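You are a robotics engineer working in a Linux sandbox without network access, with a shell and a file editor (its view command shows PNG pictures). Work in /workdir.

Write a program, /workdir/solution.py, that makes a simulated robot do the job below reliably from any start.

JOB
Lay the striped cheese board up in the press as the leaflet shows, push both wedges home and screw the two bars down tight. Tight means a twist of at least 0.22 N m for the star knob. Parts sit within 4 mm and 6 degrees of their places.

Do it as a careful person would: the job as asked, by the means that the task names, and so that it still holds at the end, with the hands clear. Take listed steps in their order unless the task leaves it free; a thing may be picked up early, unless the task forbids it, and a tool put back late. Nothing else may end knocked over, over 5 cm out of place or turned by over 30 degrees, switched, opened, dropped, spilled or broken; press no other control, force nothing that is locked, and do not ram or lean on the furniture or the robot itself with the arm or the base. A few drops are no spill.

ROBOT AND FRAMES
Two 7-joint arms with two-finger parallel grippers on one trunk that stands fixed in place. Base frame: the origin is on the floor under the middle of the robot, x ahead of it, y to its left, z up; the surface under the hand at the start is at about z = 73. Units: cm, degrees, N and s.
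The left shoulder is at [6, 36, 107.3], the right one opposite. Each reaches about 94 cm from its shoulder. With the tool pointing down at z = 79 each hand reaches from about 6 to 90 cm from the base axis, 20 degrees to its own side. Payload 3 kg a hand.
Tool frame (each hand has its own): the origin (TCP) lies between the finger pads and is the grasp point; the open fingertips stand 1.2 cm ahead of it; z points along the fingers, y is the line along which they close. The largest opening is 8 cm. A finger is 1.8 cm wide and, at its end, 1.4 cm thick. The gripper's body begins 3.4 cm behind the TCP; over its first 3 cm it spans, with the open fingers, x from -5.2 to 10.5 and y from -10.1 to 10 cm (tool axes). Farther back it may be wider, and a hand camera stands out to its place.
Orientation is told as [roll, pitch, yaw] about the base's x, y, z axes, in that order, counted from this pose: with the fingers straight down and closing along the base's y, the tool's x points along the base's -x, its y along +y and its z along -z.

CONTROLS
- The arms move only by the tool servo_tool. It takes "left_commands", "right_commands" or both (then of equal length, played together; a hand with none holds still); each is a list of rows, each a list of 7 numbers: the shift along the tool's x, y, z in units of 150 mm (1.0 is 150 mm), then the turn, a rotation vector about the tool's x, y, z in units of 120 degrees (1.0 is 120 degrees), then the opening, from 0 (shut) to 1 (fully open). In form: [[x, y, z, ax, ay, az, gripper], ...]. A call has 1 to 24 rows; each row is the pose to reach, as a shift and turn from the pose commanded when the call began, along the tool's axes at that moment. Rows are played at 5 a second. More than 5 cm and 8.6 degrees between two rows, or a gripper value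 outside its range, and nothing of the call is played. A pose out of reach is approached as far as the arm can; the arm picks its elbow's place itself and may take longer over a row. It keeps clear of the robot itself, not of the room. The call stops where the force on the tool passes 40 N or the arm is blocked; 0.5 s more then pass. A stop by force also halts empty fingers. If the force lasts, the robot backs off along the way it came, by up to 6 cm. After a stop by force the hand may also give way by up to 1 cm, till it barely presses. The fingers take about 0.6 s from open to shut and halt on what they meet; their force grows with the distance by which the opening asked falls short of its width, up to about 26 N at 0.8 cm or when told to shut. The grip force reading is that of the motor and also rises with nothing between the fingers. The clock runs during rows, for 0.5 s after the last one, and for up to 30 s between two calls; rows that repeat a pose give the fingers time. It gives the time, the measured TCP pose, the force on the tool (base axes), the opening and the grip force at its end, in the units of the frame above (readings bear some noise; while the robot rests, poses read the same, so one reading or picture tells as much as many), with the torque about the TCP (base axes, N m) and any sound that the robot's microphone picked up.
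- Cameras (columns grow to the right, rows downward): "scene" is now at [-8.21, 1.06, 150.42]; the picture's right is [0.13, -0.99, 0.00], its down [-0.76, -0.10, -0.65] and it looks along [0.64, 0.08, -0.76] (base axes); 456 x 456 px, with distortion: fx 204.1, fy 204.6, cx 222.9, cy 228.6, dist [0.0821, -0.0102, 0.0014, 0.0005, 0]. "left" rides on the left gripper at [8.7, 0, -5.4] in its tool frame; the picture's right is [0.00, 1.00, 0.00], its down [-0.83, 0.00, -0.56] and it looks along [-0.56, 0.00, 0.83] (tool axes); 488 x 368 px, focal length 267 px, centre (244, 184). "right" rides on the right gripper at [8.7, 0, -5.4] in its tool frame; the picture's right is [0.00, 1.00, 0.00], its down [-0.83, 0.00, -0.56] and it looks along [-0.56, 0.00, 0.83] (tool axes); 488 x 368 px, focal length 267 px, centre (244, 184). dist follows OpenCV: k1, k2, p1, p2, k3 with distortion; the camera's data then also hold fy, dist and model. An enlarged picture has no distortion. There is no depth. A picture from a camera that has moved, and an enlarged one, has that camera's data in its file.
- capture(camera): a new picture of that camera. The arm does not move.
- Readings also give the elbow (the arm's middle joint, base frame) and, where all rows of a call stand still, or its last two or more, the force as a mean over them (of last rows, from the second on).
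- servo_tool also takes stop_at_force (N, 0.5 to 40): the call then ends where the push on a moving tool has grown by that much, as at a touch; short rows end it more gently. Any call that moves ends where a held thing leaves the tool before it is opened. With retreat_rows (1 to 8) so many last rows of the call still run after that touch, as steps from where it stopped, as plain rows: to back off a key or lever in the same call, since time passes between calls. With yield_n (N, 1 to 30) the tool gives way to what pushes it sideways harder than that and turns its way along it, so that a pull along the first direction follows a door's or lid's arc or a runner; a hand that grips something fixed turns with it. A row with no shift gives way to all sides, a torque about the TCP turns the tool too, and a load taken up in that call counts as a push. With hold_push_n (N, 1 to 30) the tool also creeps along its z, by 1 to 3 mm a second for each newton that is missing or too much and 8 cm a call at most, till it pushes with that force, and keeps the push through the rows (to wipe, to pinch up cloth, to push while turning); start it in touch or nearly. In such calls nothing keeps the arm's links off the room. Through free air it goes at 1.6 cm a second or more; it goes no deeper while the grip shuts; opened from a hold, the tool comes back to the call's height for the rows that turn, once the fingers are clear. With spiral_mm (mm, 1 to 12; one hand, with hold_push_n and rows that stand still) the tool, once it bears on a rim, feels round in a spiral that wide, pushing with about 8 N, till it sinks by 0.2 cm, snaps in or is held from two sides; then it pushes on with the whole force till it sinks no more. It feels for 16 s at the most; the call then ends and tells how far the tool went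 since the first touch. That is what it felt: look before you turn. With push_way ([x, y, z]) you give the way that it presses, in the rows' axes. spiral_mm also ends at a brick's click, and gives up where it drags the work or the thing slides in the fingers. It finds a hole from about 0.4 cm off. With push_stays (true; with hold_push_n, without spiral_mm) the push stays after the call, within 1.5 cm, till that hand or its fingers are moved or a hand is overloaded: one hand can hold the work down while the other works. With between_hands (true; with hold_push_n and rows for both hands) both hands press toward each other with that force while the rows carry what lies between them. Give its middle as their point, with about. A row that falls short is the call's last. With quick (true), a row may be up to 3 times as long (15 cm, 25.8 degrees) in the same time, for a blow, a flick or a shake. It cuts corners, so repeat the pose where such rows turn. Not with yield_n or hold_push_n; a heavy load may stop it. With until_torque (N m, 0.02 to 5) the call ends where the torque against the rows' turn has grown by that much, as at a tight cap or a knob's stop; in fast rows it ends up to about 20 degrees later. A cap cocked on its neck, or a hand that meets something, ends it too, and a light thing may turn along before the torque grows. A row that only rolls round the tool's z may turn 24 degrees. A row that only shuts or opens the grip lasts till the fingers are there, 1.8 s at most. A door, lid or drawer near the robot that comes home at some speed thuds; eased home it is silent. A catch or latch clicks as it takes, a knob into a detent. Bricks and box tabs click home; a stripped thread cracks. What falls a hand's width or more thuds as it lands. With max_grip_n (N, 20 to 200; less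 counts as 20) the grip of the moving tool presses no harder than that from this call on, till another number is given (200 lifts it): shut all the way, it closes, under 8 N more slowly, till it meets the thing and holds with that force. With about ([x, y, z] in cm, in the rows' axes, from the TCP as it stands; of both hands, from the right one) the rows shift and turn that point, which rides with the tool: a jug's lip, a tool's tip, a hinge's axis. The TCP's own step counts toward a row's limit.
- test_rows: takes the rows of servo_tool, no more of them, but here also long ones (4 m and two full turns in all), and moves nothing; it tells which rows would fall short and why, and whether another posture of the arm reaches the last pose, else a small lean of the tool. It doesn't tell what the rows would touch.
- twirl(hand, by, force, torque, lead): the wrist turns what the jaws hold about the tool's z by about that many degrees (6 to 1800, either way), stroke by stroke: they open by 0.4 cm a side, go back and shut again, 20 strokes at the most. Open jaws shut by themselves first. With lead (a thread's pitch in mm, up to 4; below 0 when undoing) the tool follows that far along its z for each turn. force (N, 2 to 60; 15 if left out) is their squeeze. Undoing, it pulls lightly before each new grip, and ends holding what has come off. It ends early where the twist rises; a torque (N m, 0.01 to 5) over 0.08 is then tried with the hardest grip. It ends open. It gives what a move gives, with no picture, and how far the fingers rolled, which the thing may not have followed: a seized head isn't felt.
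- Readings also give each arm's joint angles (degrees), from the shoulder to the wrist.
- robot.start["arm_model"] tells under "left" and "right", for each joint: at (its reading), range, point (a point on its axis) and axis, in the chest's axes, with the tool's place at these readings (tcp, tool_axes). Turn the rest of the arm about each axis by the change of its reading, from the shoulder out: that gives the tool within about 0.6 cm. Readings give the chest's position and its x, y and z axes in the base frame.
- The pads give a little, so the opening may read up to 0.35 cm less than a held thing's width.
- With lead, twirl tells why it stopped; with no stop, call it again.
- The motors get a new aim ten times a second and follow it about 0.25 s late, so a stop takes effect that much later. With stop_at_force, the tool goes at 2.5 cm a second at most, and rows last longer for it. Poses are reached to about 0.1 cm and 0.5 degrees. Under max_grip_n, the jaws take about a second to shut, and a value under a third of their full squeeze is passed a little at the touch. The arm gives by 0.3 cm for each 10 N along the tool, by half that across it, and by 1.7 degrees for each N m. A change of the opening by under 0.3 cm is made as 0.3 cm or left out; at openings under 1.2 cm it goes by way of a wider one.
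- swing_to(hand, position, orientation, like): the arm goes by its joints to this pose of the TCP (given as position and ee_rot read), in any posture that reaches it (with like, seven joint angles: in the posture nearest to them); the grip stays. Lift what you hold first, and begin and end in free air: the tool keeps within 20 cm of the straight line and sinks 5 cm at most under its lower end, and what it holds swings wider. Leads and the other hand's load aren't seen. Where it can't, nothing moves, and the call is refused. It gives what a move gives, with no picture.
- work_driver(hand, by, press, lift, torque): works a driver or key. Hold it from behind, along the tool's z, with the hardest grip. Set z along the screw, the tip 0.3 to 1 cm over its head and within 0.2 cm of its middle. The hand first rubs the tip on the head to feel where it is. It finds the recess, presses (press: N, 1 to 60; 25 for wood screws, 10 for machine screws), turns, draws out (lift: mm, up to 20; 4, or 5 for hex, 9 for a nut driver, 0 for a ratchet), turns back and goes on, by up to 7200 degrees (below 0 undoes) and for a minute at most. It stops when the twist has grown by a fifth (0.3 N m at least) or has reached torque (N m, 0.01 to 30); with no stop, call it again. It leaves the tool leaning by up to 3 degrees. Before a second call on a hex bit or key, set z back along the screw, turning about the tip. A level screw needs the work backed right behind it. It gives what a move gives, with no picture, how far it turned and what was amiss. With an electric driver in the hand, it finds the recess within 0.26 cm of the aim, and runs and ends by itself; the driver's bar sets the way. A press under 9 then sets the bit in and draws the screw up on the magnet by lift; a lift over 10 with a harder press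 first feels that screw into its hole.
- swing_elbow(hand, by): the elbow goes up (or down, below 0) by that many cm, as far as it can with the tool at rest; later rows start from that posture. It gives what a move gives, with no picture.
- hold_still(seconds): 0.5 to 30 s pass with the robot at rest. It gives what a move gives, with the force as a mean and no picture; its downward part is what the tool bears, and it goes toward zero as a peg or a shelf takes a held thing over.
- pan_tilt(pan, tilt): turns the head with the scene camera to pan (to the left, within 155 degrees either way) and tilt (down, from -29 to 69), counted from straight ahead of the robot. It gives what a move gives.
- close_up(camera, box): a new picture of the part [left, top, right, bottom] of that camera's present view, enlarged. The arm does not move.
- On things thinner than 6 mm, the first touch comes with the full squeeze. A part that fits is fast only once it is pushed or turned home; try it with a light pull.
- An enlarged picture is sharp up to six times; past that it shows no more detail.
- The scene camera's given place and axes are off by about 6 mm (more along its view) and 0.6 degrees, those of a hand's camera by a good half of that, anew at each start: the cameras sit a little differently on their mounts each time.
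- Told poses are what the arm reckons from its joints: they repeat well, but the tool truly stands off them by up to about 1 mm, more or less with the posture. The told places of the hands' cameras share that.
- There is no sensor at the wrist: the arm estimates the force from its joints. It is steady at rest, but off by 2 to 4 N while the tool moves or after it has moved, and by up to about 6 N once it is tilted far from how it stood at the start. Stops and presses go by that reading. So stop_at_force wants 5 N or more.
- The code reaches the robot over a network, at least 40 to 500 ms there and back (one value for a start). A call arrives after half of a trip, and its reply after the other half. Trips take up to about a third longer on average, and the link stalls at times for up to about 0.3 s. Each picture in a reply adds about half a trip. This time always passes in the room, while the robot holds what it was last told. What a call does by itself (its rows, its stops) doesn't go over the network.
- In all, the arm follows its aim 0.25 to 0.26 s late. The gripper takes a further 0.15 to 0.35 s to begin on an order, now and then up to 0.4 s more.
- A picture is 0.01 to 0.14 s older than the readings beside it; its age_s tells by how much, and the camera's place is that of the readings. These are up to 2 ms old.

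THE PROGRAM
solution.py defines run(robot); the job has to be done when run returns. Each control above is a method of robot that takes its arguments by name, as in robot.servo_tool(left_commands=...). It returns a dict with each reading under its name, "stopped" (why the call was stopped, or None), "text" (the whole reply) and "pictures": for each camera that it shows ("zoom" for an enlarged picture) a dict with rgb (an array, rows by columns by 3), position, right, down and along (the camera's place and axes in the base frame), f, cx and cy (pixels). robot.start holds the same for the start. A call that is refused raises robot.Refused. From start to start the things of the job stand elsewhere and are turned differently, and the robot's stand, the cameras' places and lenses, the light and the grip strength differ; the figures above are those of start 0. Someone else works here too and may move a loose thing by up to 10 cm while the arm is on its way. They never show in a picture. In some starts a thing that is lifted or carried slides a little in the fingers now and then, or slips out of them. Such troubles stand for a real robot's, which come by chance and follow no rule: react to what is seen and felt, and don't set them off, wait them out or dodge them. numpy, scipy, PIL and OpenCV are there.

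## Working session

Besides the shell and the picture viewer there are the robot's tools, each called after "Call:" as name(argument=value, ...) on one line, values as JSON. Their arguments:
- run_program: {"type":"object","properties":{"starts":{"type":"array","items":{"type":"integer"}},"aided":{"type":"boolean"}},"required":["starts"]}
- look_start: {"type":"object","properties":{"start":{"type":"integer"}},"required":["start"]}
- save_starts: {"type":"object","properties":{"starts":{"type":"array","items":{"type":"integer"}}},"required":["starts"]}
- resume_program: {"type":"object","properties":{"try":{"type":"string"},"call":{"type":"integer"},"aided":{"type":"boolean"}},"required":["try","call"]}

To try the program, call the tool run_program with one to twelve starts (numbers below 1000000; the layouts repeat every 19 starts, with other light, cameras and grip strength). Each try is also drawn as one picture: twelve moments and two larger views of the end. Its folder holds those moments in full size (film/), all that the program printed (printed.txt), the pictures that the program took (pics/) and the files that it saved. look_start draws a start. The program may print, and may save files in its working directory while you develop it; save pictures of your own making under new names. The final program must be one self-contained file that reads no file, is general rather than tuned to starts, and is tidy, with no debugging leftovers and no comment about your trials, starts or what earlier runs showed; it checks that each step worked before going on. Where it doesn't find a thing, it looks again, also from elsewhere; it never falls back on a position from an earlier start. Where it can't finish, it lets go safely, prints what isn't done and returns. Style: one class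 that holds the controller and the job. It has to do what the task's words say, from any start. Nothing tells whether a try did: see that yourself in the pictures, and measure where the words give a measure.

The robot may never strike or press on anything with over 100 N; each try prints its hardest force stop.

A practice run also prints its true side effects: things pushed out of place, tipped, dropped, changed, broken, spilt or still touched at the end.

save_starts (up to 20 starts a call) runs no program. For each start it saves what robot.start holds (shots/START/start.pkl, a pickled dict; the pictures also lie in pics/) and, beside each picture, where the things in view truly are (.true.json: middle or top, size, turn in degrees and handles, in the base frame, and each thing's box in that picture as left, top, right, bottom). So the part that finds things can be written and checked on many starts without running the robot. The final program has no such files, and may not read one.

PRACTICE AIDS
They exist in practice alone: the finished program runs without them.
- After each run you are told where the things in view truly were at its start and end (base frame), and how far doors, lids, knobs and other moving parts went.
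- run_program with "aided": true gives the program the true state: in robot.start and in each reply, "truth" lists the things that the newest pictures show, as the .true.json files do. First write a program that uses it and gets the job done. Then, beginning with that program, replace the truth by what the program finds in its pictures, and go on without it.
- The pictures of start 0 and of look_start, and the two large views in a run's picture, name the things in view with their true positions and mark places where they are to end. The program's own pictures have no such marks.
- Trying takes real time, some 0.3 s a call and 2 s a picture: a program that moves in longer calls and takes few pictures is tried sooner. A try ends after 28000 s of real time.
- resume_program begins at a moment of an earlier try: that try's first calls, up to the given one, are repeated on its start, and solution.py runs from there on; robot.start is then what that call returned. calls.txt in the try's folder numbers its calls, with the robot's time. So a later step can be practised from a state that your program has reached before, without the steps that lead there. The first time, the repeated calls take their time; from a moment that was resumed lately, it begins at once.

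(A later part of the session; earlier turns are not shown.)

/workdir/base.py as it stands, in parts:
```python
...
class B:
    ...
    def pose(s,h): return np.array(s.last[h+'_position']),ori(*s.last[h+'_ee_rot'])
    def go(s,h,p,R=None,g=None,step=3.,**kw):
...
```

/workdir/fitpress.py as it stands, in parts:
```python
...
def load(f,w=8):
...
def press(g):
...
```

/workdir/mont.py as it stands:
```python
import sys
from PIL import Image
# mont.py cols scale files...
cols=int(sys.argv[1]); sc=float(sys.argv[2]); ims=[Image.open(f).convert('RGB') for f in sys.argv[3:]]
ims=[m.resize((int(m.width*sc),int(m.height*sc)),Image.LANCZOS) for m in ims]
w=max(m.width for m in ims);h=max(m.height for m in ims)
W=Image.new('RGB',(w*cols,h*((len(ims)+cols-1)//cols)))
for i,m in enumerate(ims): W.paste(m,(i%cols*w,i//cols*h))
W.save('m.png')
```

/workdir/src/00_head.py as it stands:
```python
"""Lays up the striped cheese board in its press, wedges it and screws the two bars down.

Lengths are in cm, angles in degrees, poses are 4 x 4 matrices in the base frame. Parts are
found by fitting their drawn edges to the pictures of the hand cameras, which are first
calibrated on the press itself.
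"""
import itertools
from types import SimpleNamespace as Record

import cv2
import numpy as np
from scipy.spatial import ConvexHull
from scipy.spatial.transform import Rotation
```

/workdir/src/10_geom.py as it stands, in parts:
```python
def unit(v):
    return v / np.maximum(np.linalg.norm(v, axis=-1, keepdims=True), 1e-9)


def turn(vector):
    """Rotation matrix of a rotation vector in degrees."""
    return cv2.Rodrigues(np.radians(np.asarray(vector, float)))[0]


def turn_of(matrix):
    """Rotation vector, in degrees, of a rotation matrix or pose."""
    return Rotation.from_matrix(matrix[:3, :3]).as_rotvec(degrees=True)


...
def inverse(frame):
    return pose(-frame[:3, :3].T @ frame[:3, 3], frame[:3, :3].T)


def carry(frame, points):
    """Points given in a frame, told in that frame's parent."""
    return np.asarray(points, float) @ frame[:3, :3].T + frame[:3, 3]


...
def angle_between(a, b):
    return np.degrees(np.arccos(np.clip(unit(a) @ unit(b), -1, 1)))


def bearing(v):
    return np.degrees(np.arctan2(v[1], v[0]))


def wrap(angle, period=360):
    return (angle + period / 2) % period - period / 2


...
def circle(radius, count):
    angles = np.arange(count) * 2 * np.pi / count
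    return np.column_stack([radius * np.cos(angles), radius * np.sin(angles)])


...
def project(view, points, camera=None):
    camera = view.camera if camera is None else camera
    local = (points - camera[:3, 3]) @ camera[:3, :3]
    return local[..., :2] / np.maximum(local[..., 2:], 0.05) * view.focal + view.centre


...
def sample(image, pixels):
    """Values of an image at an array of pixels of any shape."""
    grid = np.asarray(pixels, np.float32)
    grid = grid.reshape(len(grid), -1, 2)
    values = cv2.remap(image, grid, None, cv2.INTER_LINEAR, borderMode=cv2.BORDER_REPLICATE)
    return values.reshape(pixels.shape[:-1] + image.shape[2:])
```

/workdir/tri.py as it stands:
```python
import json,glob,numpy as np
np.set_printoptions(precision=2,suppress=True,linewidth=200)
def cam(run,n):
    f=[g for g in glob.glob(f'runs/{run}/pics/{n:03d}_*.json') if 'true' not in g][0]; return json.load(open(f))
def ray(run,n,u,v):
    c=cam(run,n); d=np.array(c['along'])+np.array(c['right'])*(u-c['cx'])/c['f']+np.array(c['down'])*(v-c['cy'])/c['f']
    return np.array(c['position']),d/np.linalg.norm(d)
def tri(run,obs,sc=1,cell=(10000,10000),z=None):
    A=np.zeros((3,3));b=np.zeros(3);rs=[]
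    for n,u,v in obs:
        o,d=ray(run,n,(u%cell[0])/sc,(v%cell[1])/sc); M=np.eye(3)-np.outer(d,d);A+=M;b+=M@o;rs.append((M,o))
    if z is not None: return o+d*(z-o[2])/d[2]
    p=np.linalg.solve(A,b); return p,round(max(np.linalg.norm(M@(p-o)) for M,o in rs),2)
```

```bash
cd /workdir
cat base.py > solution.py; cat >> solution.py <<'E'
def run(robot):
    b=B(robot)
    def touch(h,x,y,z0,z1,name):
        b.go(h,[x,y,86],g=0); b.go(h,[x,y,z0])
        f0=b.last[h+'_force']
        r=b.go(h,[x,y,z1],step=.15,stop_at_force=5)
        print(name,r[h+'_position'],f0,r[h+'_force'],r['stopped'],r[h+'_gripper_width'])
        p,R=b.pose(h)
        r=b.go(h,p); print('   ',r[h+'_position'],r[h+'_force'])
        b.go(h,[x,y,86])
    b.go('left',[45,50,110])
    for h in ('right','left'):
        touch(h,50,1,76,74,'board')
        touch(h,40,1,75,73,'table')
        touch(h,66,1,79,76,'floor')
        touch(h,66.3,-11.1,81,78,'rail r')
        touch(h,62,13.7,81,78,'rail l')
        touch(h,58.1,-11.0,84,81,'stud')
        b.go(h,[66,1,88]); 
        for g in (0,2.2,4):
            b.go(h,[66,1,88],g=g); robot.capture(camera=h)
        b.go(h,[45,-50 if h=='right' else 50,110],g=8)
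E
```

```text
(no output)
```

Call:
run_program(starts=[3], aided=true)

```text
start 3: the program ran to its end; ended at 134 s after 77 calls; force stops 0; side effects: none; picture: runs/006_start3/film.png
truly, at the start (base frame, cm): brown hardwood strip middle [68.5, 18.8, 75.3], turned -91.0 degrees; cream hardwood strip middle [44.2, -16.6, 74.1], turned -4.0 degrees; red hardwood strip middle [69.1, 28.0, 75.3], turned -90.0 degrees; cream hardwood strip middle [68.5, 23.4, 75.3], turned -91.0 degrees; orange hardwood strip middle [68.8, -16.4, 75.3], turned -89.0 degrees; brown hardwood strip middle [69.1, -30.2, 75.3], turned -90.0 degrees; orange hardwood strip middle [68.5, 37.2, 75.3], turned -91.0 degrees; cream hardwood strip middle [68.8, -21.0, 75.3], turned -89.0 degrees; red hardwood strip middle [69.1, -34.8, 75.3], turned -90.0 degrees; cream hardwood strip middle [68.5, 41.8, 75.3], turned -91.0 degrees; brown hardwood strip middle [68.8, 32.6, 75.3], turned -89.0 degrees; oak wedge middle [81.1, -25.3, 76.5], turned 112.0 degrees; oak wedge middle [84.0, -38.4, 76.5], turned -79.0 degrees; clamping bar middle [53.0, 31.2, 75.4], turned -90.0 degrees; clamping bar middle [53.0, -28.8, 75.4], turned -90.0 degrees; star knob middle [93.7, 40.3, 75.3], turned -53.0 degrees
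truly, at the end (base frame, cm): brown hardwood strip middle [68.5, 18.8, 75.3], turned -91.0 degrees; cream hardwood strip middle [44.2, -16.6, 74.1], turned -4.0 degrees; red hardwood strip middle [69.1, 28.0, 75.3], turned -90.0 degrees; cream hardwood strip middle [68.5, 23.4, 75.3], turned -91.0 degrees; orange hardwood strip middle [68.8, -16.4, 75.3], turned -89.0 degrees; brown hardwood strip middle [69.1, -30.2, 75.3], turned -90.0 degrees; orange hardwood strip middle [68.5, 37.2, 75.3], turned -91.0 degrees; cream hardwood strip middle [68.8, -21.0, 75.3], turned -89.0 degrees; red hardwood strip middle [69.1, -34.8, 75.3], turned -90.0 degrees; cream hardwood strip middle [68.5, 41.8, 75.3], turned -91.0 degrees; brown hardwood strip middle [68.8, 32.6, 75.3], turned -89.0 degrees; oak wedge middle [81.1, -25.3, 76.5], turned 112.0 degrees; oak wedge middle [84.0, -38.4, 76.5], turned -79.0 degrees; clamping bar middle [53.0, 31.2, 75.4], turned -90.0 degrees; clamping bar middle [53.0, -28.8, 75.4], turned -90.0 degrees; star knob middle [93.7, 40.3, 75.3], turned -53.0 degrees
 line, as far along as the tool got 0.0
    [65.99, 1.04, 78.21] [1.5, 0.8, 1.1]
rail r [66.4, -11.09, 80.16] [0.1, 2.8, 1.4] [0.7, 3.3, 0.8] stopped in row 9 (right hand): the force on the tool changed by as much as was asked; the commanded pose now lies on the row's line, as far along as the tool got 0.0
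    [66.4, -11.08, 80.16] [0.5, 3.4, 0.8]
rail l [62.03, 13.67, 80.19] [0.5, 1.7, -0.2] [-0.5, 2.6, 0.4] stopped in row 8 (right hand): the force on the tool changed by as much as was asked; the commanded pose now lies on the row's line, as far along as the tool got 0.0
    [62.03, 13.68, 80.19] [-0.7, 2.9, 0.5]
stud [58.11, -11.0, 83.42] [0.7, 2.1, 0.3] [-0.1, 1.3, 0.7] stopped in row 6 (right hand): the force on the tool changed by as much as was asked; the commanded pose now lies on the row's line, as far along as the tool got 0.0
    [58.12, -11.0, 83.42] [-0.2, 1.4, 0.7]
board [50.03, 0.94, 75.45] [-0.4, 0.4, 1.3] [0.5, 1.2, 1.0] stopped in row 7 (left hand): the force on the tool changed by as much as was asked; the commanded pose now lies on the row's line, as far along as the tool got 0.0
    [50.04, 0.93, 75.45] [0.5, 1.2, 1.0]
table [40.03, 1.09, 74.27] [0.1, 1.0, 1.6] [0.3, 1.9, 1.6] stopped in row 8 (left hand): the force on the tool changed by as much as was asked; the commanded pose now lies on the row's line, as far along as the tool got 0.0
    [40.03, 1.08, 74.26] [0.3, 1.9, 1.5]
floor [66.04, 0.95, 78.15] [0.0, 0.9, 1.6] [0.6, 0.4, 1.3] stopped in row 8 (left hand): the force on the tool changed by as much as was asked; the commanded pose now lies on the row's line, as far along as the tool got 0.0
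    [66.04, 0.94, 78.15] [0.8, 0.3, 1.3]
rail r [66.29, -11.16, 80.14] [0.6, 1.5, 0.6] [-0.6, 0.5, 0.6] stopped in row 9 (left hand): the force on the tool changed by as much as was asked; the commanded pose now lies on the row's line, as far along as the tool got 0.0
    [66.3, -11.17, 80.14] [-0.2, 0.3, 0.3]
rail l [62.04, 13.71, 80.15] [0.0, -0.2, 0.4] [0.4, -0.3, 1.9] stopped in row 8 (left hand): the force on the tool changed by as much as was asked; the commanded pose now lies on the row's line, as far along as the tool got 0.0
    [62.04, 13.71, 80.15] [0.5, -0.2, 1.6]
stud [58.16, -11.05, 83.39] [-0.4, 1.5, 0.7] [-0.4, 0.4, 0.7] stopped in row 8 (left hand): the force on the tool changed by as much as was asked; the commanded pose now lies on the row's line, as far along as the tool got 0.0
    [58.17, -11.05, 83.39] [-0.4, 0.3, 0.8]
```

```bash
cd /workdir; python3 mont.py 3 .8 $(ls runs/006_start3/pics/*_right.png | tail -3)
```

```text
(no output)
```

View /workdir/m.png

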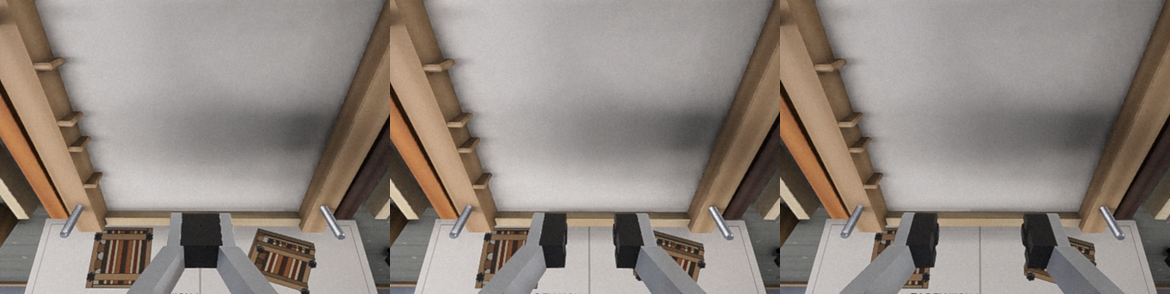

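```bash
cd /workdir
cat > src/05_const.py <<'E'
UP = np.array([0.0, 0.0, 1.0])
SIDE = {"left": 1, "right": -1}

# The robot.
FINGERS_DOWN = np.diag([-1.0, 1.0, -1.0])
CAMERA_MOUNT = np.array([[0, -0.8263, -0.5632, 8.7], [1, 0, 0, 0],
                         [0, -0.5632, 0.8263, -5.4], [0, 0, 0, 1]])
FINGERTIP = 1.22
WIDEST = 8.0
WRIST_REACH = 70.6
E
cat > src/30_motion.py <<'E'

class CheeseBoardJob:
    """Controls both arms and does the job."""

    def __init__(self, robot):
        self.robot = robot
        self.reading = robot.start
        self.opening = {hand: min(robot.start[hand + "_gripper_width"], WIDEST) for hand in SIDE}
        chest = pose(robot.start["chest position"], np.transpose(robot.start["chest axes"]))
        self.shoulder = {hand: carry(chest, (6, 36 * side, 0)) for hand, side in SIDE.items()}

    # ---------------------------------------------------------------- moving

    def tool(self, hand):
        axes = Rotation.from_euler("xyz", self.reading[hand + "_ee_rot"], degrees=True)
        return pose(self.reading[hand + "_position"], axes.as_matrix() @ FINGERS_DOWN)

    def width(self, hand):
        return self.reading[hand + "_gripper_width"]

    def force(self, hand):
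        return np.array(self.reading[hand + "_force"])

    @staticmethod
    def hand_pose(place, yaw, lean=(0, 0, 0)):
        """Fingers down, turned by yaw, then leant by a level rotation vector."""
        return pose(place, turn(lean) @ turn(UP * yaw) @ FINGERS_DOWN)

    def heading(self, hand, tool):
        """A pose's yaw, unwound as the last joint has to take it, its lean and that joint."""
        lean = unit(np.cross(-UP, tool[:3, 2])) * angle_between(-UP, tool[:3, 2])
        yaw = bearing(-turn(-lean) @ tool[:3, 0])
        outward = bearing(tool[:3, 3] - 20.7 * tool[:3, 2] - self.shoulder[hand])
        joint = wrap(SIDE[hand] * (yaw - outward) + 45) - 45
        return outward + SIDE[hand] * joint, lean, joint

    def spare_reach(self, hand, tool):
        """How much farther the arm could stretch at a pose; below 0 it cannot take it."""
        flange = tool[:3, 3] - 20.7 * tool[:3, 2] - self.shoulder[hand]
        along = flange @ tool[:3, 2]
        stretch = np.hypot(along, np.linalg.norm(flange - along * tool[:3, 2]) - 8.8)
        spare_turn = 148 - abs(self.heading(hand, tool)[2] + 45)
        return min(WRIST_REACH - stretch, stretch - 23, spare_turn)

    def line(self, hand, start, goal, step=4.0):
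        """Poses from start to goal, a row apart."""
        (yaw_a, lean_a, _), (yaw_b, lean_b, _) = (self.heading(hand, p) for p in (start, goal))
        shift = goal[:3, 3] - start[:3, 3]
        swing = abs(yaw_b - yaw_a) + np.linalg.norm(lean_b - lean_a)
        count = int(max(np.linalg.norm(shift) / step, swing / min(8.0, 6 * step))) + 1
        return [self.hand_pose(start[:3, 3] + shift * k, yaw_a + (yaw_b - yaw_a) * k,
                               lean_a + (lean_b - lean_a) * k)
                for k in np.arange(1, count + 1) / count]

    def play(self, hand, poses, **options):
        """Runs through the poses; False if the robot stopped on the way."""
        for first in range(0, len(poses), 24):
            back = inverse(self.tool(hand))
            steps = [back @ goal for goal in poses[first:first + 24]]
            if np.linalg.norm(steps[0][:3, 3]) > 4.9 or np.linalg.norm(turn_of(steps[0])) > 8.5:
                if not self.move(hand, poses[first], 2.0, **options):
                    return False
                back = inverse(self.tool(hand))
                steps = [back @ goal for goal in poses[first:first + 24]]
            rows = [np.r_[s[:3, 3] / 15, turn_of(s) / 120, self.opening[hand] / WIDEST].tolist()
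                    for s in steps]
            self.reading = self.robot.servo_tool(**{hand + "_commands": rows}, **options)
            if self.reading["stopped"]:
                return False
        return True

    def move(self, hand, goal, step=4.0, **options):
        return self.play(hand, self.line(hand, self.tool(hand), goal, step), **options)

    def settle(self, hand, goal):
        """Goes to a pose in free air and takes out what error is left."""
        for _ in range(3):
            error = inverse(self.tool(hand)) @ goal
            if np.linalg.norm(error[:3, 3]) < 0.04 and np.linalg.norm(turn_of(error)) < 0.18:
                break
            self.move(hand, goal, 1.5)

    def jaws(self, hand, opening, **options):
        self.opening[hand] = float(np.clip(opening, 0, WIDEST))
        self.play(hand, [self.tool(hand)] * 3, **options)
E
cat > build.sh <<'E'
#!/bin/bash
# build.sh [experiment.py]
cd /workdir; cat src/[0-9]*.py $1 > solution.py; python3 -c "import ast;ast.parse(open('solution.py').read())"
E
chmod +x build.sh; cat > e1.py <<'E'

np.set_printoptions(precision=2,suppress=True,linewidth=200)
def run(robot):
    j=CheeseBoardJob(robot); H=j.hand_pose; P=np.array([66.35,1.25,76.92])
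    def say(h,n):
        r=j.reading; print(n,r['t'],r[h+'_position'],r[h+'_force'],r[h+'_gripper_width'],r[h+'_grip_force'],(r['stopped'] or '')[:60],r.get('sound',''))
    src=[('left',68.5,18.8,-1,2.2),('left',68.5,23.4,-1,1.4),('left',69.1,28,0,1.4),('left',68.5,41.8,-1,1.4),('left',68.5,37.2,-1,2.2),('left',68.8,32.6,1,2.2),
      ('right',68.8,-16.4,1,2.2),('right',68.8,-21,1,1.4),('right',69.1,-34.8,0,1.4),('right',44.2,-16.6,86,1.4),('right',69.1,-30.2,0,2.2)]
    j.move('right',H([45,-45,105],0))
    edge=11.2
    for i,(h,x,y,yaw,w) in enumerate(src):
        if i==6: j.move('left',H([45,45,105],0))
        top=76.4 if x>50 else 75.2; dep=1.7 if i<10 else .7
        j.opening[h]=w+1.0
        j.move(h,H([x,y,86],yaw)); j.settle(h,H([x,y,top+2],yaw)); j.move(h,H([x,y,top-dep+1.22],yaw),.5,stop_at_force=8)
        j.jaws(h,0); say(h,'grip')
        j.move(h,H([x,y,86],yaw),2)
        yy=edge-w/2-(1.9 if i<10 else .25)
        j.move(h,H(P+[0,yy,9],0),3); j.settle(h,H(P+[0,yy,4.5],0)); say(h,'over')
        j.move(h,H(P+[0,yy,2.2-dep+1.22-.3],0),.25,stop_at_force=5); say(h,'down')
        j.jaws(h,w+.45); j.move(h,H(P+[0,yy,7],0),1.5)
        j.opening[h]=5.2; yw=-90*SIDE[h]; y0=max(yy-w/2-.9-.5,-9.65)
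        j.move(h,H(P+[0,y0,6],yw)); j.settle(h,H(P+[0,y0,4],yw)); j.move(h,H(P+[0,y0,1.7],yw),.5,stop_at_force=6); say(h,'beside')
        j.move(h,H(P+[0,edge-w-.9+.3,1.7],yw),.25,stop_at_force=6); say(h,'pushed %.2f'%(P[1]+edge-w-.9))
        j.move(h,H(P+[0,edge-w-1.2,2],yw)); j.move(h,H(P+[0,edge-w-1.2,9],yw),2)
        edge-=w
    h='right'; j.opening[h]=8; j.move(h,H([62,1,98],0)); robot.capture(camera=h)
    for (x,y,yaw),px in (((81.1,-25.3,112),3.3),((84,-38.4,-79),-3.3)):
        j.opening[h]=5.5; g=wrap(yaw-90,180)+90
        j.move(h,H([x-8,y,92],g));j.move(h,H([x,y,88],g)); j.settle(h,H([x,y,81],g)); j.move(h,H([x,y,78.1],g),.5,stop_at_force=8); j.jaws(h,0); say(h,'wedge')
        j.move(h,H([x-3,y,88],g),2); yw=-90+g-yaw
        j.move(h,H([70,y,88],g))
        j.move(h,H(P+[px,-9.75,11],yw)); j.settle(h,H(P+[px,-9.8,7],yw)); robot.capture(camera=h);robot.close_up(camera='scene',box=[250,185,290,225])
        j.move(h,H(P+[px,-9.8,3.5],yw),.25,stop_at_force=8); say(h,'in'); j.jaws(h,4.4); j.move(h,H(P+[px,-9.8,8],yw)); j.jaws(h,0)
        j.move(h,H(P+[px,-9.7,5.5],yw),.2,stop_at_force=5); say(h,'touch')
        for f in (10,20,30):
            j.play(h,[j.tool(h)]*10,hold_push_n=f); say(h,'push%d'%f)
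            r=robot.capture(camera='scene'); print([(t['centre'],t['yaw'],t['tilt']) for t in r['truth'] if 'wedge' in t['name']])
        j.move(h,H(P+[px,-9.7,7],yw));j.move(h,H(P+[px,-9.7,5.5],yw),.2,stop_at_force=5); say(h,'touch')
        j.move(h,H(P+[px,-9.7,14],yw))
    j.opening[h]=8; j.move(h,H([62,1,98],0)); robot.capture(camera=h)
E
./build.sh e1.py
```

```text
(no output)
```

Call:
run_program(starts=[3], aided=true)

```text
start 3: the program ran to its end; ended at 566 s after 304 calls; force stops 0; side effects: none; picture: runs/007_start3/film.png
truly, at the start (base frame, cm): brown hardwood strip middle [68.5, 18.8, 75.3], turned -91.0 degrees; cream hardwood strip middle [44.2, -16.6, 74.1], turned -4.0 degrees; red hardwood strip middle [69.1, 28.0, 75.3], turned -90.0 degrees; cream hardwood strip middle [68.5, 23.4, 75.3], turned -91.0 degrees; orange hardwood strip middle [68.8, -16.4, 75.3], turned -89.0 degrees; brown hardwood strip middle [69.1, -30.2, 75.3], turned -90.0 degrees; orange hardwood strip middle [68.5, 37.2, 75.3], turned -91.0 degrees; cream hardwood strip middle [68.8, -21.0, 75.3], turned -89.0 degrees; red hardwood strip middle [69.1, -34.8, 75.3], turned -90.0 degrees; cream hardwood strip middle [68.5, 41.8, 75.3], turned -91.0 degrees; brown hardwood strip middle [68.8, 32.6, 75.3], turned -89.0 degrees; oak wedge middle [81.1, -25.3, 76.5], turned 112.0 degrees; oak wedge middle [84.0, -38.4, 76.5], turned -79.0 degrees; clamping bar middle [53.0, 31.2, 75.4], turned -90.0 degrees; clamping bar middle [53.0, -28.8, 75.4], turned -90.0 degrees; star knob middle [93.7, 40.3, 75.3], turned -53.0 degrees
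truly, at the end (base frame, cm): brown hardwood strip middle [66.4, 11.3, 78.0], turned -90.0 degrees; cream hardwood strip middle [66.4, -4.1, 78.0], turned -90.0 degrees; red hardwood strip middle [66.2, 8.1, 78.0], turned -90.0 degrees; cream hardwood strip middle [66.3, 9.5, 78.0], turned -90.0 degrees; orange hardwood strip middle [66.4, 0.5, 78.0], turned -90.0 degrees; brown hardwood strip middle [66.4, -5.9, 78.0], turned -90.0 degrees; orange hardwood strip middle [66.4, 4.9, 78.0], turned -90.0 degrees; cream hardwood strip middle [66.4, -1.3, 78.0], turned -90.0 degrees; red hardwood strip middle [66.4, -2.7, 78.0], turned -90.0 degrees; cream hardwood strip middle [66.4, 6.7, 78.0], turned -90.0 degrees; brown hardwood strip middle [66.4, 2.7, 78.0], turned -90.0 degrees; oak wedge middle [69.6, -8.6, 79.2], turned -90.0 degrees; oak wedge middle [63.0, -8.6, 79.2], turned -89.0 degrees; clamping bar middle [53.0, 31.2, 75.4], turned -90.0 degrees; clamping bar middle [53.0, -28.8, 75.4], turned -90.0 degrees; star knob middle [93.7, 40.3, 75.3], turned -53.0 degrees
] 5.22 0.1  
pushed -4.25 372.2 [66.34, -4.23, 78.57] [1.0, 0.0, 0.9] 5.25 0.2 stopped in row 12 (right hand): the force on the tool change 
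grip 386.5 [44.24, -16.57, 74.8] [0.1, 2.7, 0.1] 1.32 38.9  
over 395.4 [66.41, -5.91, 81.45] [-1.4, 2.4, 0.6] 1.32 39.0  
down 399.1 [66.38, -6.0, 78.7] [0.4, 2.1, 0.5] 1.32 38.7 stopped in row 13 (right hand): the force on the tool change 
beside 411.1 [66.33, -8.12, 78.64] [0.2, 0.4, 2.8] 5.22 0.0  
pushed -5.65 414.8 [66.4, -5.63, 78.56] [0.4, -1.1, 0.2] 5.22 0.2 stopped in row 12 (right hand): the force on the tool change 
grip 427.6 [69.08, -30.2, 76.87] [0.4, 2.5, -0.8] 2.13 39.1  
over 435.7 [66.32, -6.12, 81.37] [1.2, 0.7, 0.4] 2.13 39.2  
down 437.9 [66.36, -6.1, 80.37] [1.4, 1.4, 1.8] 2.13 38.6 stopped in row 7 (right hand): the force on the tool changed 
beside 449.5 [66.44, -8.41, 78.6] [1.2, 0.5, 2.2] 5.22 0.1  
pushed -7.85 451.1 [66.35, -7.78, 78.61] [1.2, -4.0, 1.5] 5.22 0.1  
wedge 471.0 [81.08, -25.28, 78.14] [1.3, 2.8, 2.7] 3.6 38.9  
in 489.0 [69.67, -8.63, 82.37] [0.5, 3.6, 0.6] 3.6 38.4 stopped in row 9 (right hand): the force on the tool changed 
touch 495.5 [69.68, -8.52, 84.31] [1.2, 3.4, 0.1] 0.0 30.6 stopped in row 5 (right hand): the force on the tool changed 
push10 498.3 [69.71, -8.48, 83.83] [-1.1, 1.8, 8.7] 0.0 30.7  
[([69.6, -8.7, 80.3], -90.0, 0), ([84.0, -38.4, 76.5], -79.0, 0)]
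push20 501.7 [69.71, -8.4, 82.78] [-4.8, 1.1, 20.3] 0.0 30.3  
[([69.6, -8.6, 79.2], -90.0, 0)]
push30 505.2 [69.8, -8.37, 82.75] [-8.5, -0.7, 29.5] 0.0 30.4  
[([69.6, -8.6, 79.2], -90.0, 0)]
touch 508.3 [69.57, -8.46, 82.77] [1.3, 2.1, 0.8] 0.0 30.1 stopped in row 2 (right hand): the force on the tool changed 
wedge 525.2 [84.02, -38.37, 78.04] [-1.1, 1.1, 0.6] 3.6 38.8  
in 540.9 [63.11, -8.53, 82.25] [-0.9, 2.0, 2.5] 3.6 38.9 stopped in row 9 (right hand): the force on the tool changed 
touch 547.5 [63.06, -8.53, 84.31] [1.3, 2.1, 4.2] 0.0 26.8 stopped in row 5 (right hand): the force on the tool changed 
push10 550.4 [63.08, -8.52, 84.3] [-0.6, 0.8, 10.0] 0.0 27.0  
[([69.6, -8.6, 79.2], -90.0, 0), ([63.1, -8.6, 80.7], -89.0, 0)]
push20 553.8 [63.07, -8.49, 82.87] [-1.5, 2.7, 13.1] 0.0 27.3  
[([69.6, -8.6, 79.2], -90.0, 0), ([63.0, -8.6, 79.3], -89.0, 0)]
push30 557.2 [63.1, -8.47, 82.76] [-6.6, -0.3, 28.5] 0.0 26.9  
[([69.6, -8.6, 79.2], -90.0, 0), ([63.0, -8.6, 79.2], -89.0, 0)]
touch 560.2 [63.08, -8.52, 82.78] [0.3, 2.3, 2.1] 0.0 27.2 stopped in row 2 (right hand): the force on the tool changed
```

```bash
cd /workdir; cut -c1-105 runs/007_start3/printed.txt | grep -v -E "^(over|beside)" | head -42; python3 mont.py 3 1 $(ls runs/007_start3/pics/*_{right,zoom}.png | tail -6)
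```

```text
grip 12.1 [68.52, 18.79, 75.97] [-1.2, 0.9, 1.4] 2.16 39.2  
down 22.9 [66.34, 9.4, 78.67] [0.5, 1.2, 2.2] 2.16 39.6 stopped in row 13 (left hand): the force on the t
pushed 9.35 38.0 [66.29, 9.35, 78.72] [0.4, -3.8, 2.2] 5.25 0.1  
grip 51.9 [68.51, 23.39, 75.97] [0.4, 0.2, 0.4] 1.32 38.6  
down 63.4 [66.38, 7.63, 78.67] [0.8, 2.7, 0.3] 1.32 39.2 stopped in row 13 (left hand): the force on the 
pushed 7.95 78.6 [66.36, 7.97, 78.66] [1.1, -1.1, 0.8] 5.22 0.0 stopped in row 11 (left hand): the force 
grip 92.6 [69.14, 27.94, 75.9] [0.9, 1.2, 2.0] 1.32 38.6  
down 106.0 [66.3, 6.17, 78.59] [0.6, 0.2, 1.6] 1.32 39.1 stopped in row 13 (left hand): the force on the 
pushed 6.55 121.7 [66.29, 6.55, 78.65] [-1.1, -0.1, 2.1] 5.25 0.3 stopped in row 11 (left hand): the forc
grip 135.6 [68.51, 41.77, 75.98] [0.4, 1.4, 1.6] 1.32 39.2  
down 148.7 [66.41, 4.81, 78.69] [0.0, 1.2, 2.2] 1.32 39.2 stopped in row 13 (left hand): the force on the
pushed 5.15 161.9 [66.31, 5.17, 78.62] [0.6, -0.9, 1.8] 5.22 0.0 stopped in row 11 (left hand): the force
grip 175.7 [68.56, 37.24, 75.94] [-0.3, 1.3, 0.8] 2.13 39.1  
down 188.7 [66.41, 3.05, 78.65] [1.0, 1.7, -0.2] 2.13 39.0 stopped in row 13 (left hand): the force on th
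pushed 2.95 204.2 [66.36, 2.95, 78.64] [0.9, -3.0, -0.3] 5.25 0.0 stopped in row 11 (left hand): the forc
grip 218.0 [68.78, 32.63, 75.93] [0.4, 2.6, 2.1] 2.16 38.8  
down 230.5 [66.4, 0.83, 78.61] [-0.1, 1.0, 1.8] 2.16 38.8 stopped in row 13 (left hand): the force on the
pushed 0.75 246.2 [66.36, 0.77, 78.64] [-0.2, -0.8, 0.7] 5.25 0.0 stopped in row 11 (left hand): the forc
grip 263.5 [68.77, -16.39, 75.96] [-0.2, 1.9, -0.9] 2.13 38.9  
down 274.9 [66.33, -1.4, 78.75] [3.1, 2.4, 1.5] 2.13 39.5 stopped in row 13 (right hand): the force on th
pushed -1.45 290.5 [66.38, -1.45, 78.58] [-0.4, 0.6, 1.3] 5.25 0.6 stopped in row 11 (right hand): the fo
grip 304.8 [68.77, -21.0, 75.88] [0.9, 1.9, 3.2] 1.32 38.8  
down 315.4 [66.32, -3.1, 79.59] [1.1, 1.3, 0.3] 1.32 39.3 stopped in row 9 (right hand): the force on the
pushed -2.85 330.6 [66.35, -2.84, 78.6] [-1.2, -1.2, -0.8] 5.22 0.2 stopped in row 11 (right hand): the f
grip 344.4 [69.1, -34.81, 75.94] [-0.4, 0.2, 3.6] 1.32 39.1  
down 356.7 [66.33, -4.54, 78.64] [-0.1, 2.8, 1.4] 1.32 39.4 stopped in row 13 (right hand): the force on 
pushed -4.25 372.2 [66.34, -4.23, 78.57] [1.0, 0.0, 0.9] 5.25 0.2 stopped in row 12 (right hand): the for
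grip 386.5 [44.24, -16.57, 74.8] [0.1, 2.7, 0.1] 1.32 38.9  
down 399.1 [66.38, -6.0, 78.7] [0.4, 2.1, 0.5] 1.32 38.7 stopped in row 13 (right hand): the force on the
pushed -5.65 414.8 [66.4, -5.63, 78.56] [0.4, -1.1, 0.2] 5.22 0.2 stopped in row 12 (right hand): the for
grip 427.6 [69.08, -30.2, 76.87] [0.4, 2.5, -0.8] 2.13 39.1  
down 437.9 [66.36, -6.1, 80.37] [1.4, 1.4, 1.8] 2.13 38.6 stopped in row 7 (right hand): the force on the
pushed -7.85 451.1 [66.35, -7.78, 78.61] [1.2, -4.0, 1.5] 5.22 0.1  
wedge 471.0 [81.08, -25.28, 78.14] [1.3, 2.8, 2.7] 3.6 38.9  
in 489.0 [69.67, -8.63, 82.37] [0.5, 3.6, 0.6] 3.6 38.4 stopped in row 9 (right hand): the force on the t
touch 495.5 [69.68, -8.52, 84.31] [1.2, 3.4, 0.1] 0.0 30.6 stopped in row 5 (right hand): the force on th
push10 498.3 [69.71, -8.48, 83.83] [-1.1, 1.8, 8.7] 0.0 30.7  
[([69.6, -8.7, 80.3], -90.0, 0), ([84.0, -38.4, 76.5], -79.0, 0)]
push20 501.7 [69.71, -8.4, 82.78] [-4.8, 1.1, 20.3] 0.0 30.3  
[([69.6, -8.6, 79.2], -90.0, 0)]
push30 505.2 [69.8, -8.37, 82.75] [-8.5, -0.7, 29.5] 0.0 30.4  
[([69.6, -8.6, 79.2], -90.0, 0)]
```

View /workdir/m.png

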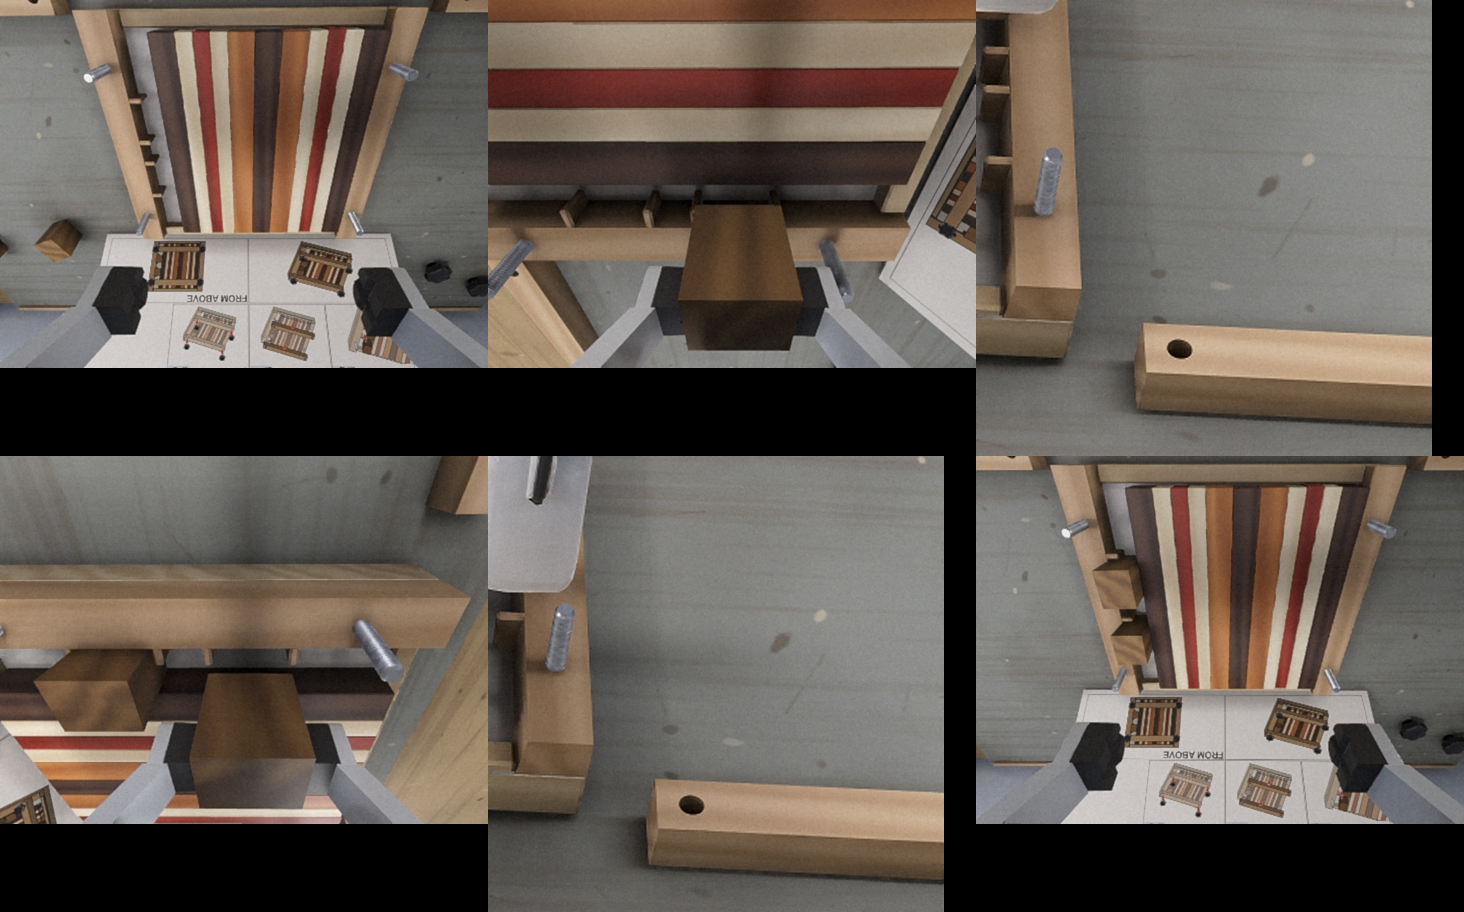

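```bash
cd /workdir
cat > t1.py <<'E'
from fitpress import *
cal={'right':[-0.248,-0.003,0.069,-0.215,-0.198,-0.269],'left':[0.42,-0.297,0.163,-0.1,0.131,-0.255]}
def ld(f,h):
    v=load(f); v.camera=v.told@pose(cal[h][:3],turn(cal[h][3:])); return v
def orth(v,o,a,b,half,res):
    g=np.arange(-half,half,res); P=np.array(o)+g[None,:,None]*np.array(a)-g[:,None,None]*np.array(b)
    im=sample(v.rgb,project(v,P))[...,::-1].astype(float); im=(255*(im/255)**.6).astype(np.uint8).copy()
    st=1 if half<6 else 2
    for k in range(-int(half)//st*st,int(half)+1,st):
        for l in range(-int(half)//st*st,int(half)+1,st): cv2.circle(im,(int((k+half)/res),int((l+half)/res)),2 if (k or l) else 4,(0,0,255),-1)
    return im
a=turn([0,0,112])@[1,0,0]; b=turn([0,0,112])@[0,1,0]
ims=[orth(ld('runs/004_start3/pics/017_zoom.png','left'),[93.7,40.3,76.45],[1,0,0],[0,1,0],3,.0125),
orth(ld('runs/004_start3/pics/015_zoom.png','left'),[93.7,40.3,74.2],[0,1,0],[0,0,1],3,.0125),
orth(ld('runs/004_start3/pics/011_zoom.png','right'),np.array([81.1,-25.3,76.5])+1.8*b,a,[0,0,1],3,.0125),
orth(ld('runs/004_start3/pics/028_zoom.png','left'),[55.07,-9.92,106],[-1,0,0],[0,0,1],12,.05)]
cv2.imwrite('m.png',np.hstack(ims))
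for h,ns,p0 in (('right',(34,36,39,41),[(66.5,-41.5)]),('left',(75,77,80),[(88,32),(85,41),(93.7,40.3)])):
  for p in p0:
    for n in ns:
        v=ld(f'runs/005_start3/pics/{n:03d}_{h}.png',h); g=np.arange(-6,6,.1); P=np.stack(np.broadcast_arrays(p[0]+g[:,None],p[1]+g[None],75.85),-1)
        L=sample(v.lab,project(v,P)); d=cv2.GaussianBlur(L[...,0]+abs(L[...,1])*2,(0,0),9); d=d-cv2.GaussianBlur(d,(0,0),20); i=np.unravel_index(d[20:-20,20:-20].argmin(),(80,80)); print(P[20:,20:][i],end=' ')
    print()
E
python3 t1.py
```

```text
[ 67.8  -41.2   75.85] [ 69.7  -43.4   75.85] [ 67.7  -43.6   75.85] [ 68.5  -44.    75.85] 
[88.   31.6  75.85] [89.9  32.2  75.85] [88.1  32.6  75.85] 
[84.9  42.3  75.85] [85.8  42.9  75.85] [84.7  43.1  75.85] 
[91.9  39.8  75.85] [92.9  40.2  75.85] [91.9  40.7  75.85] 
```

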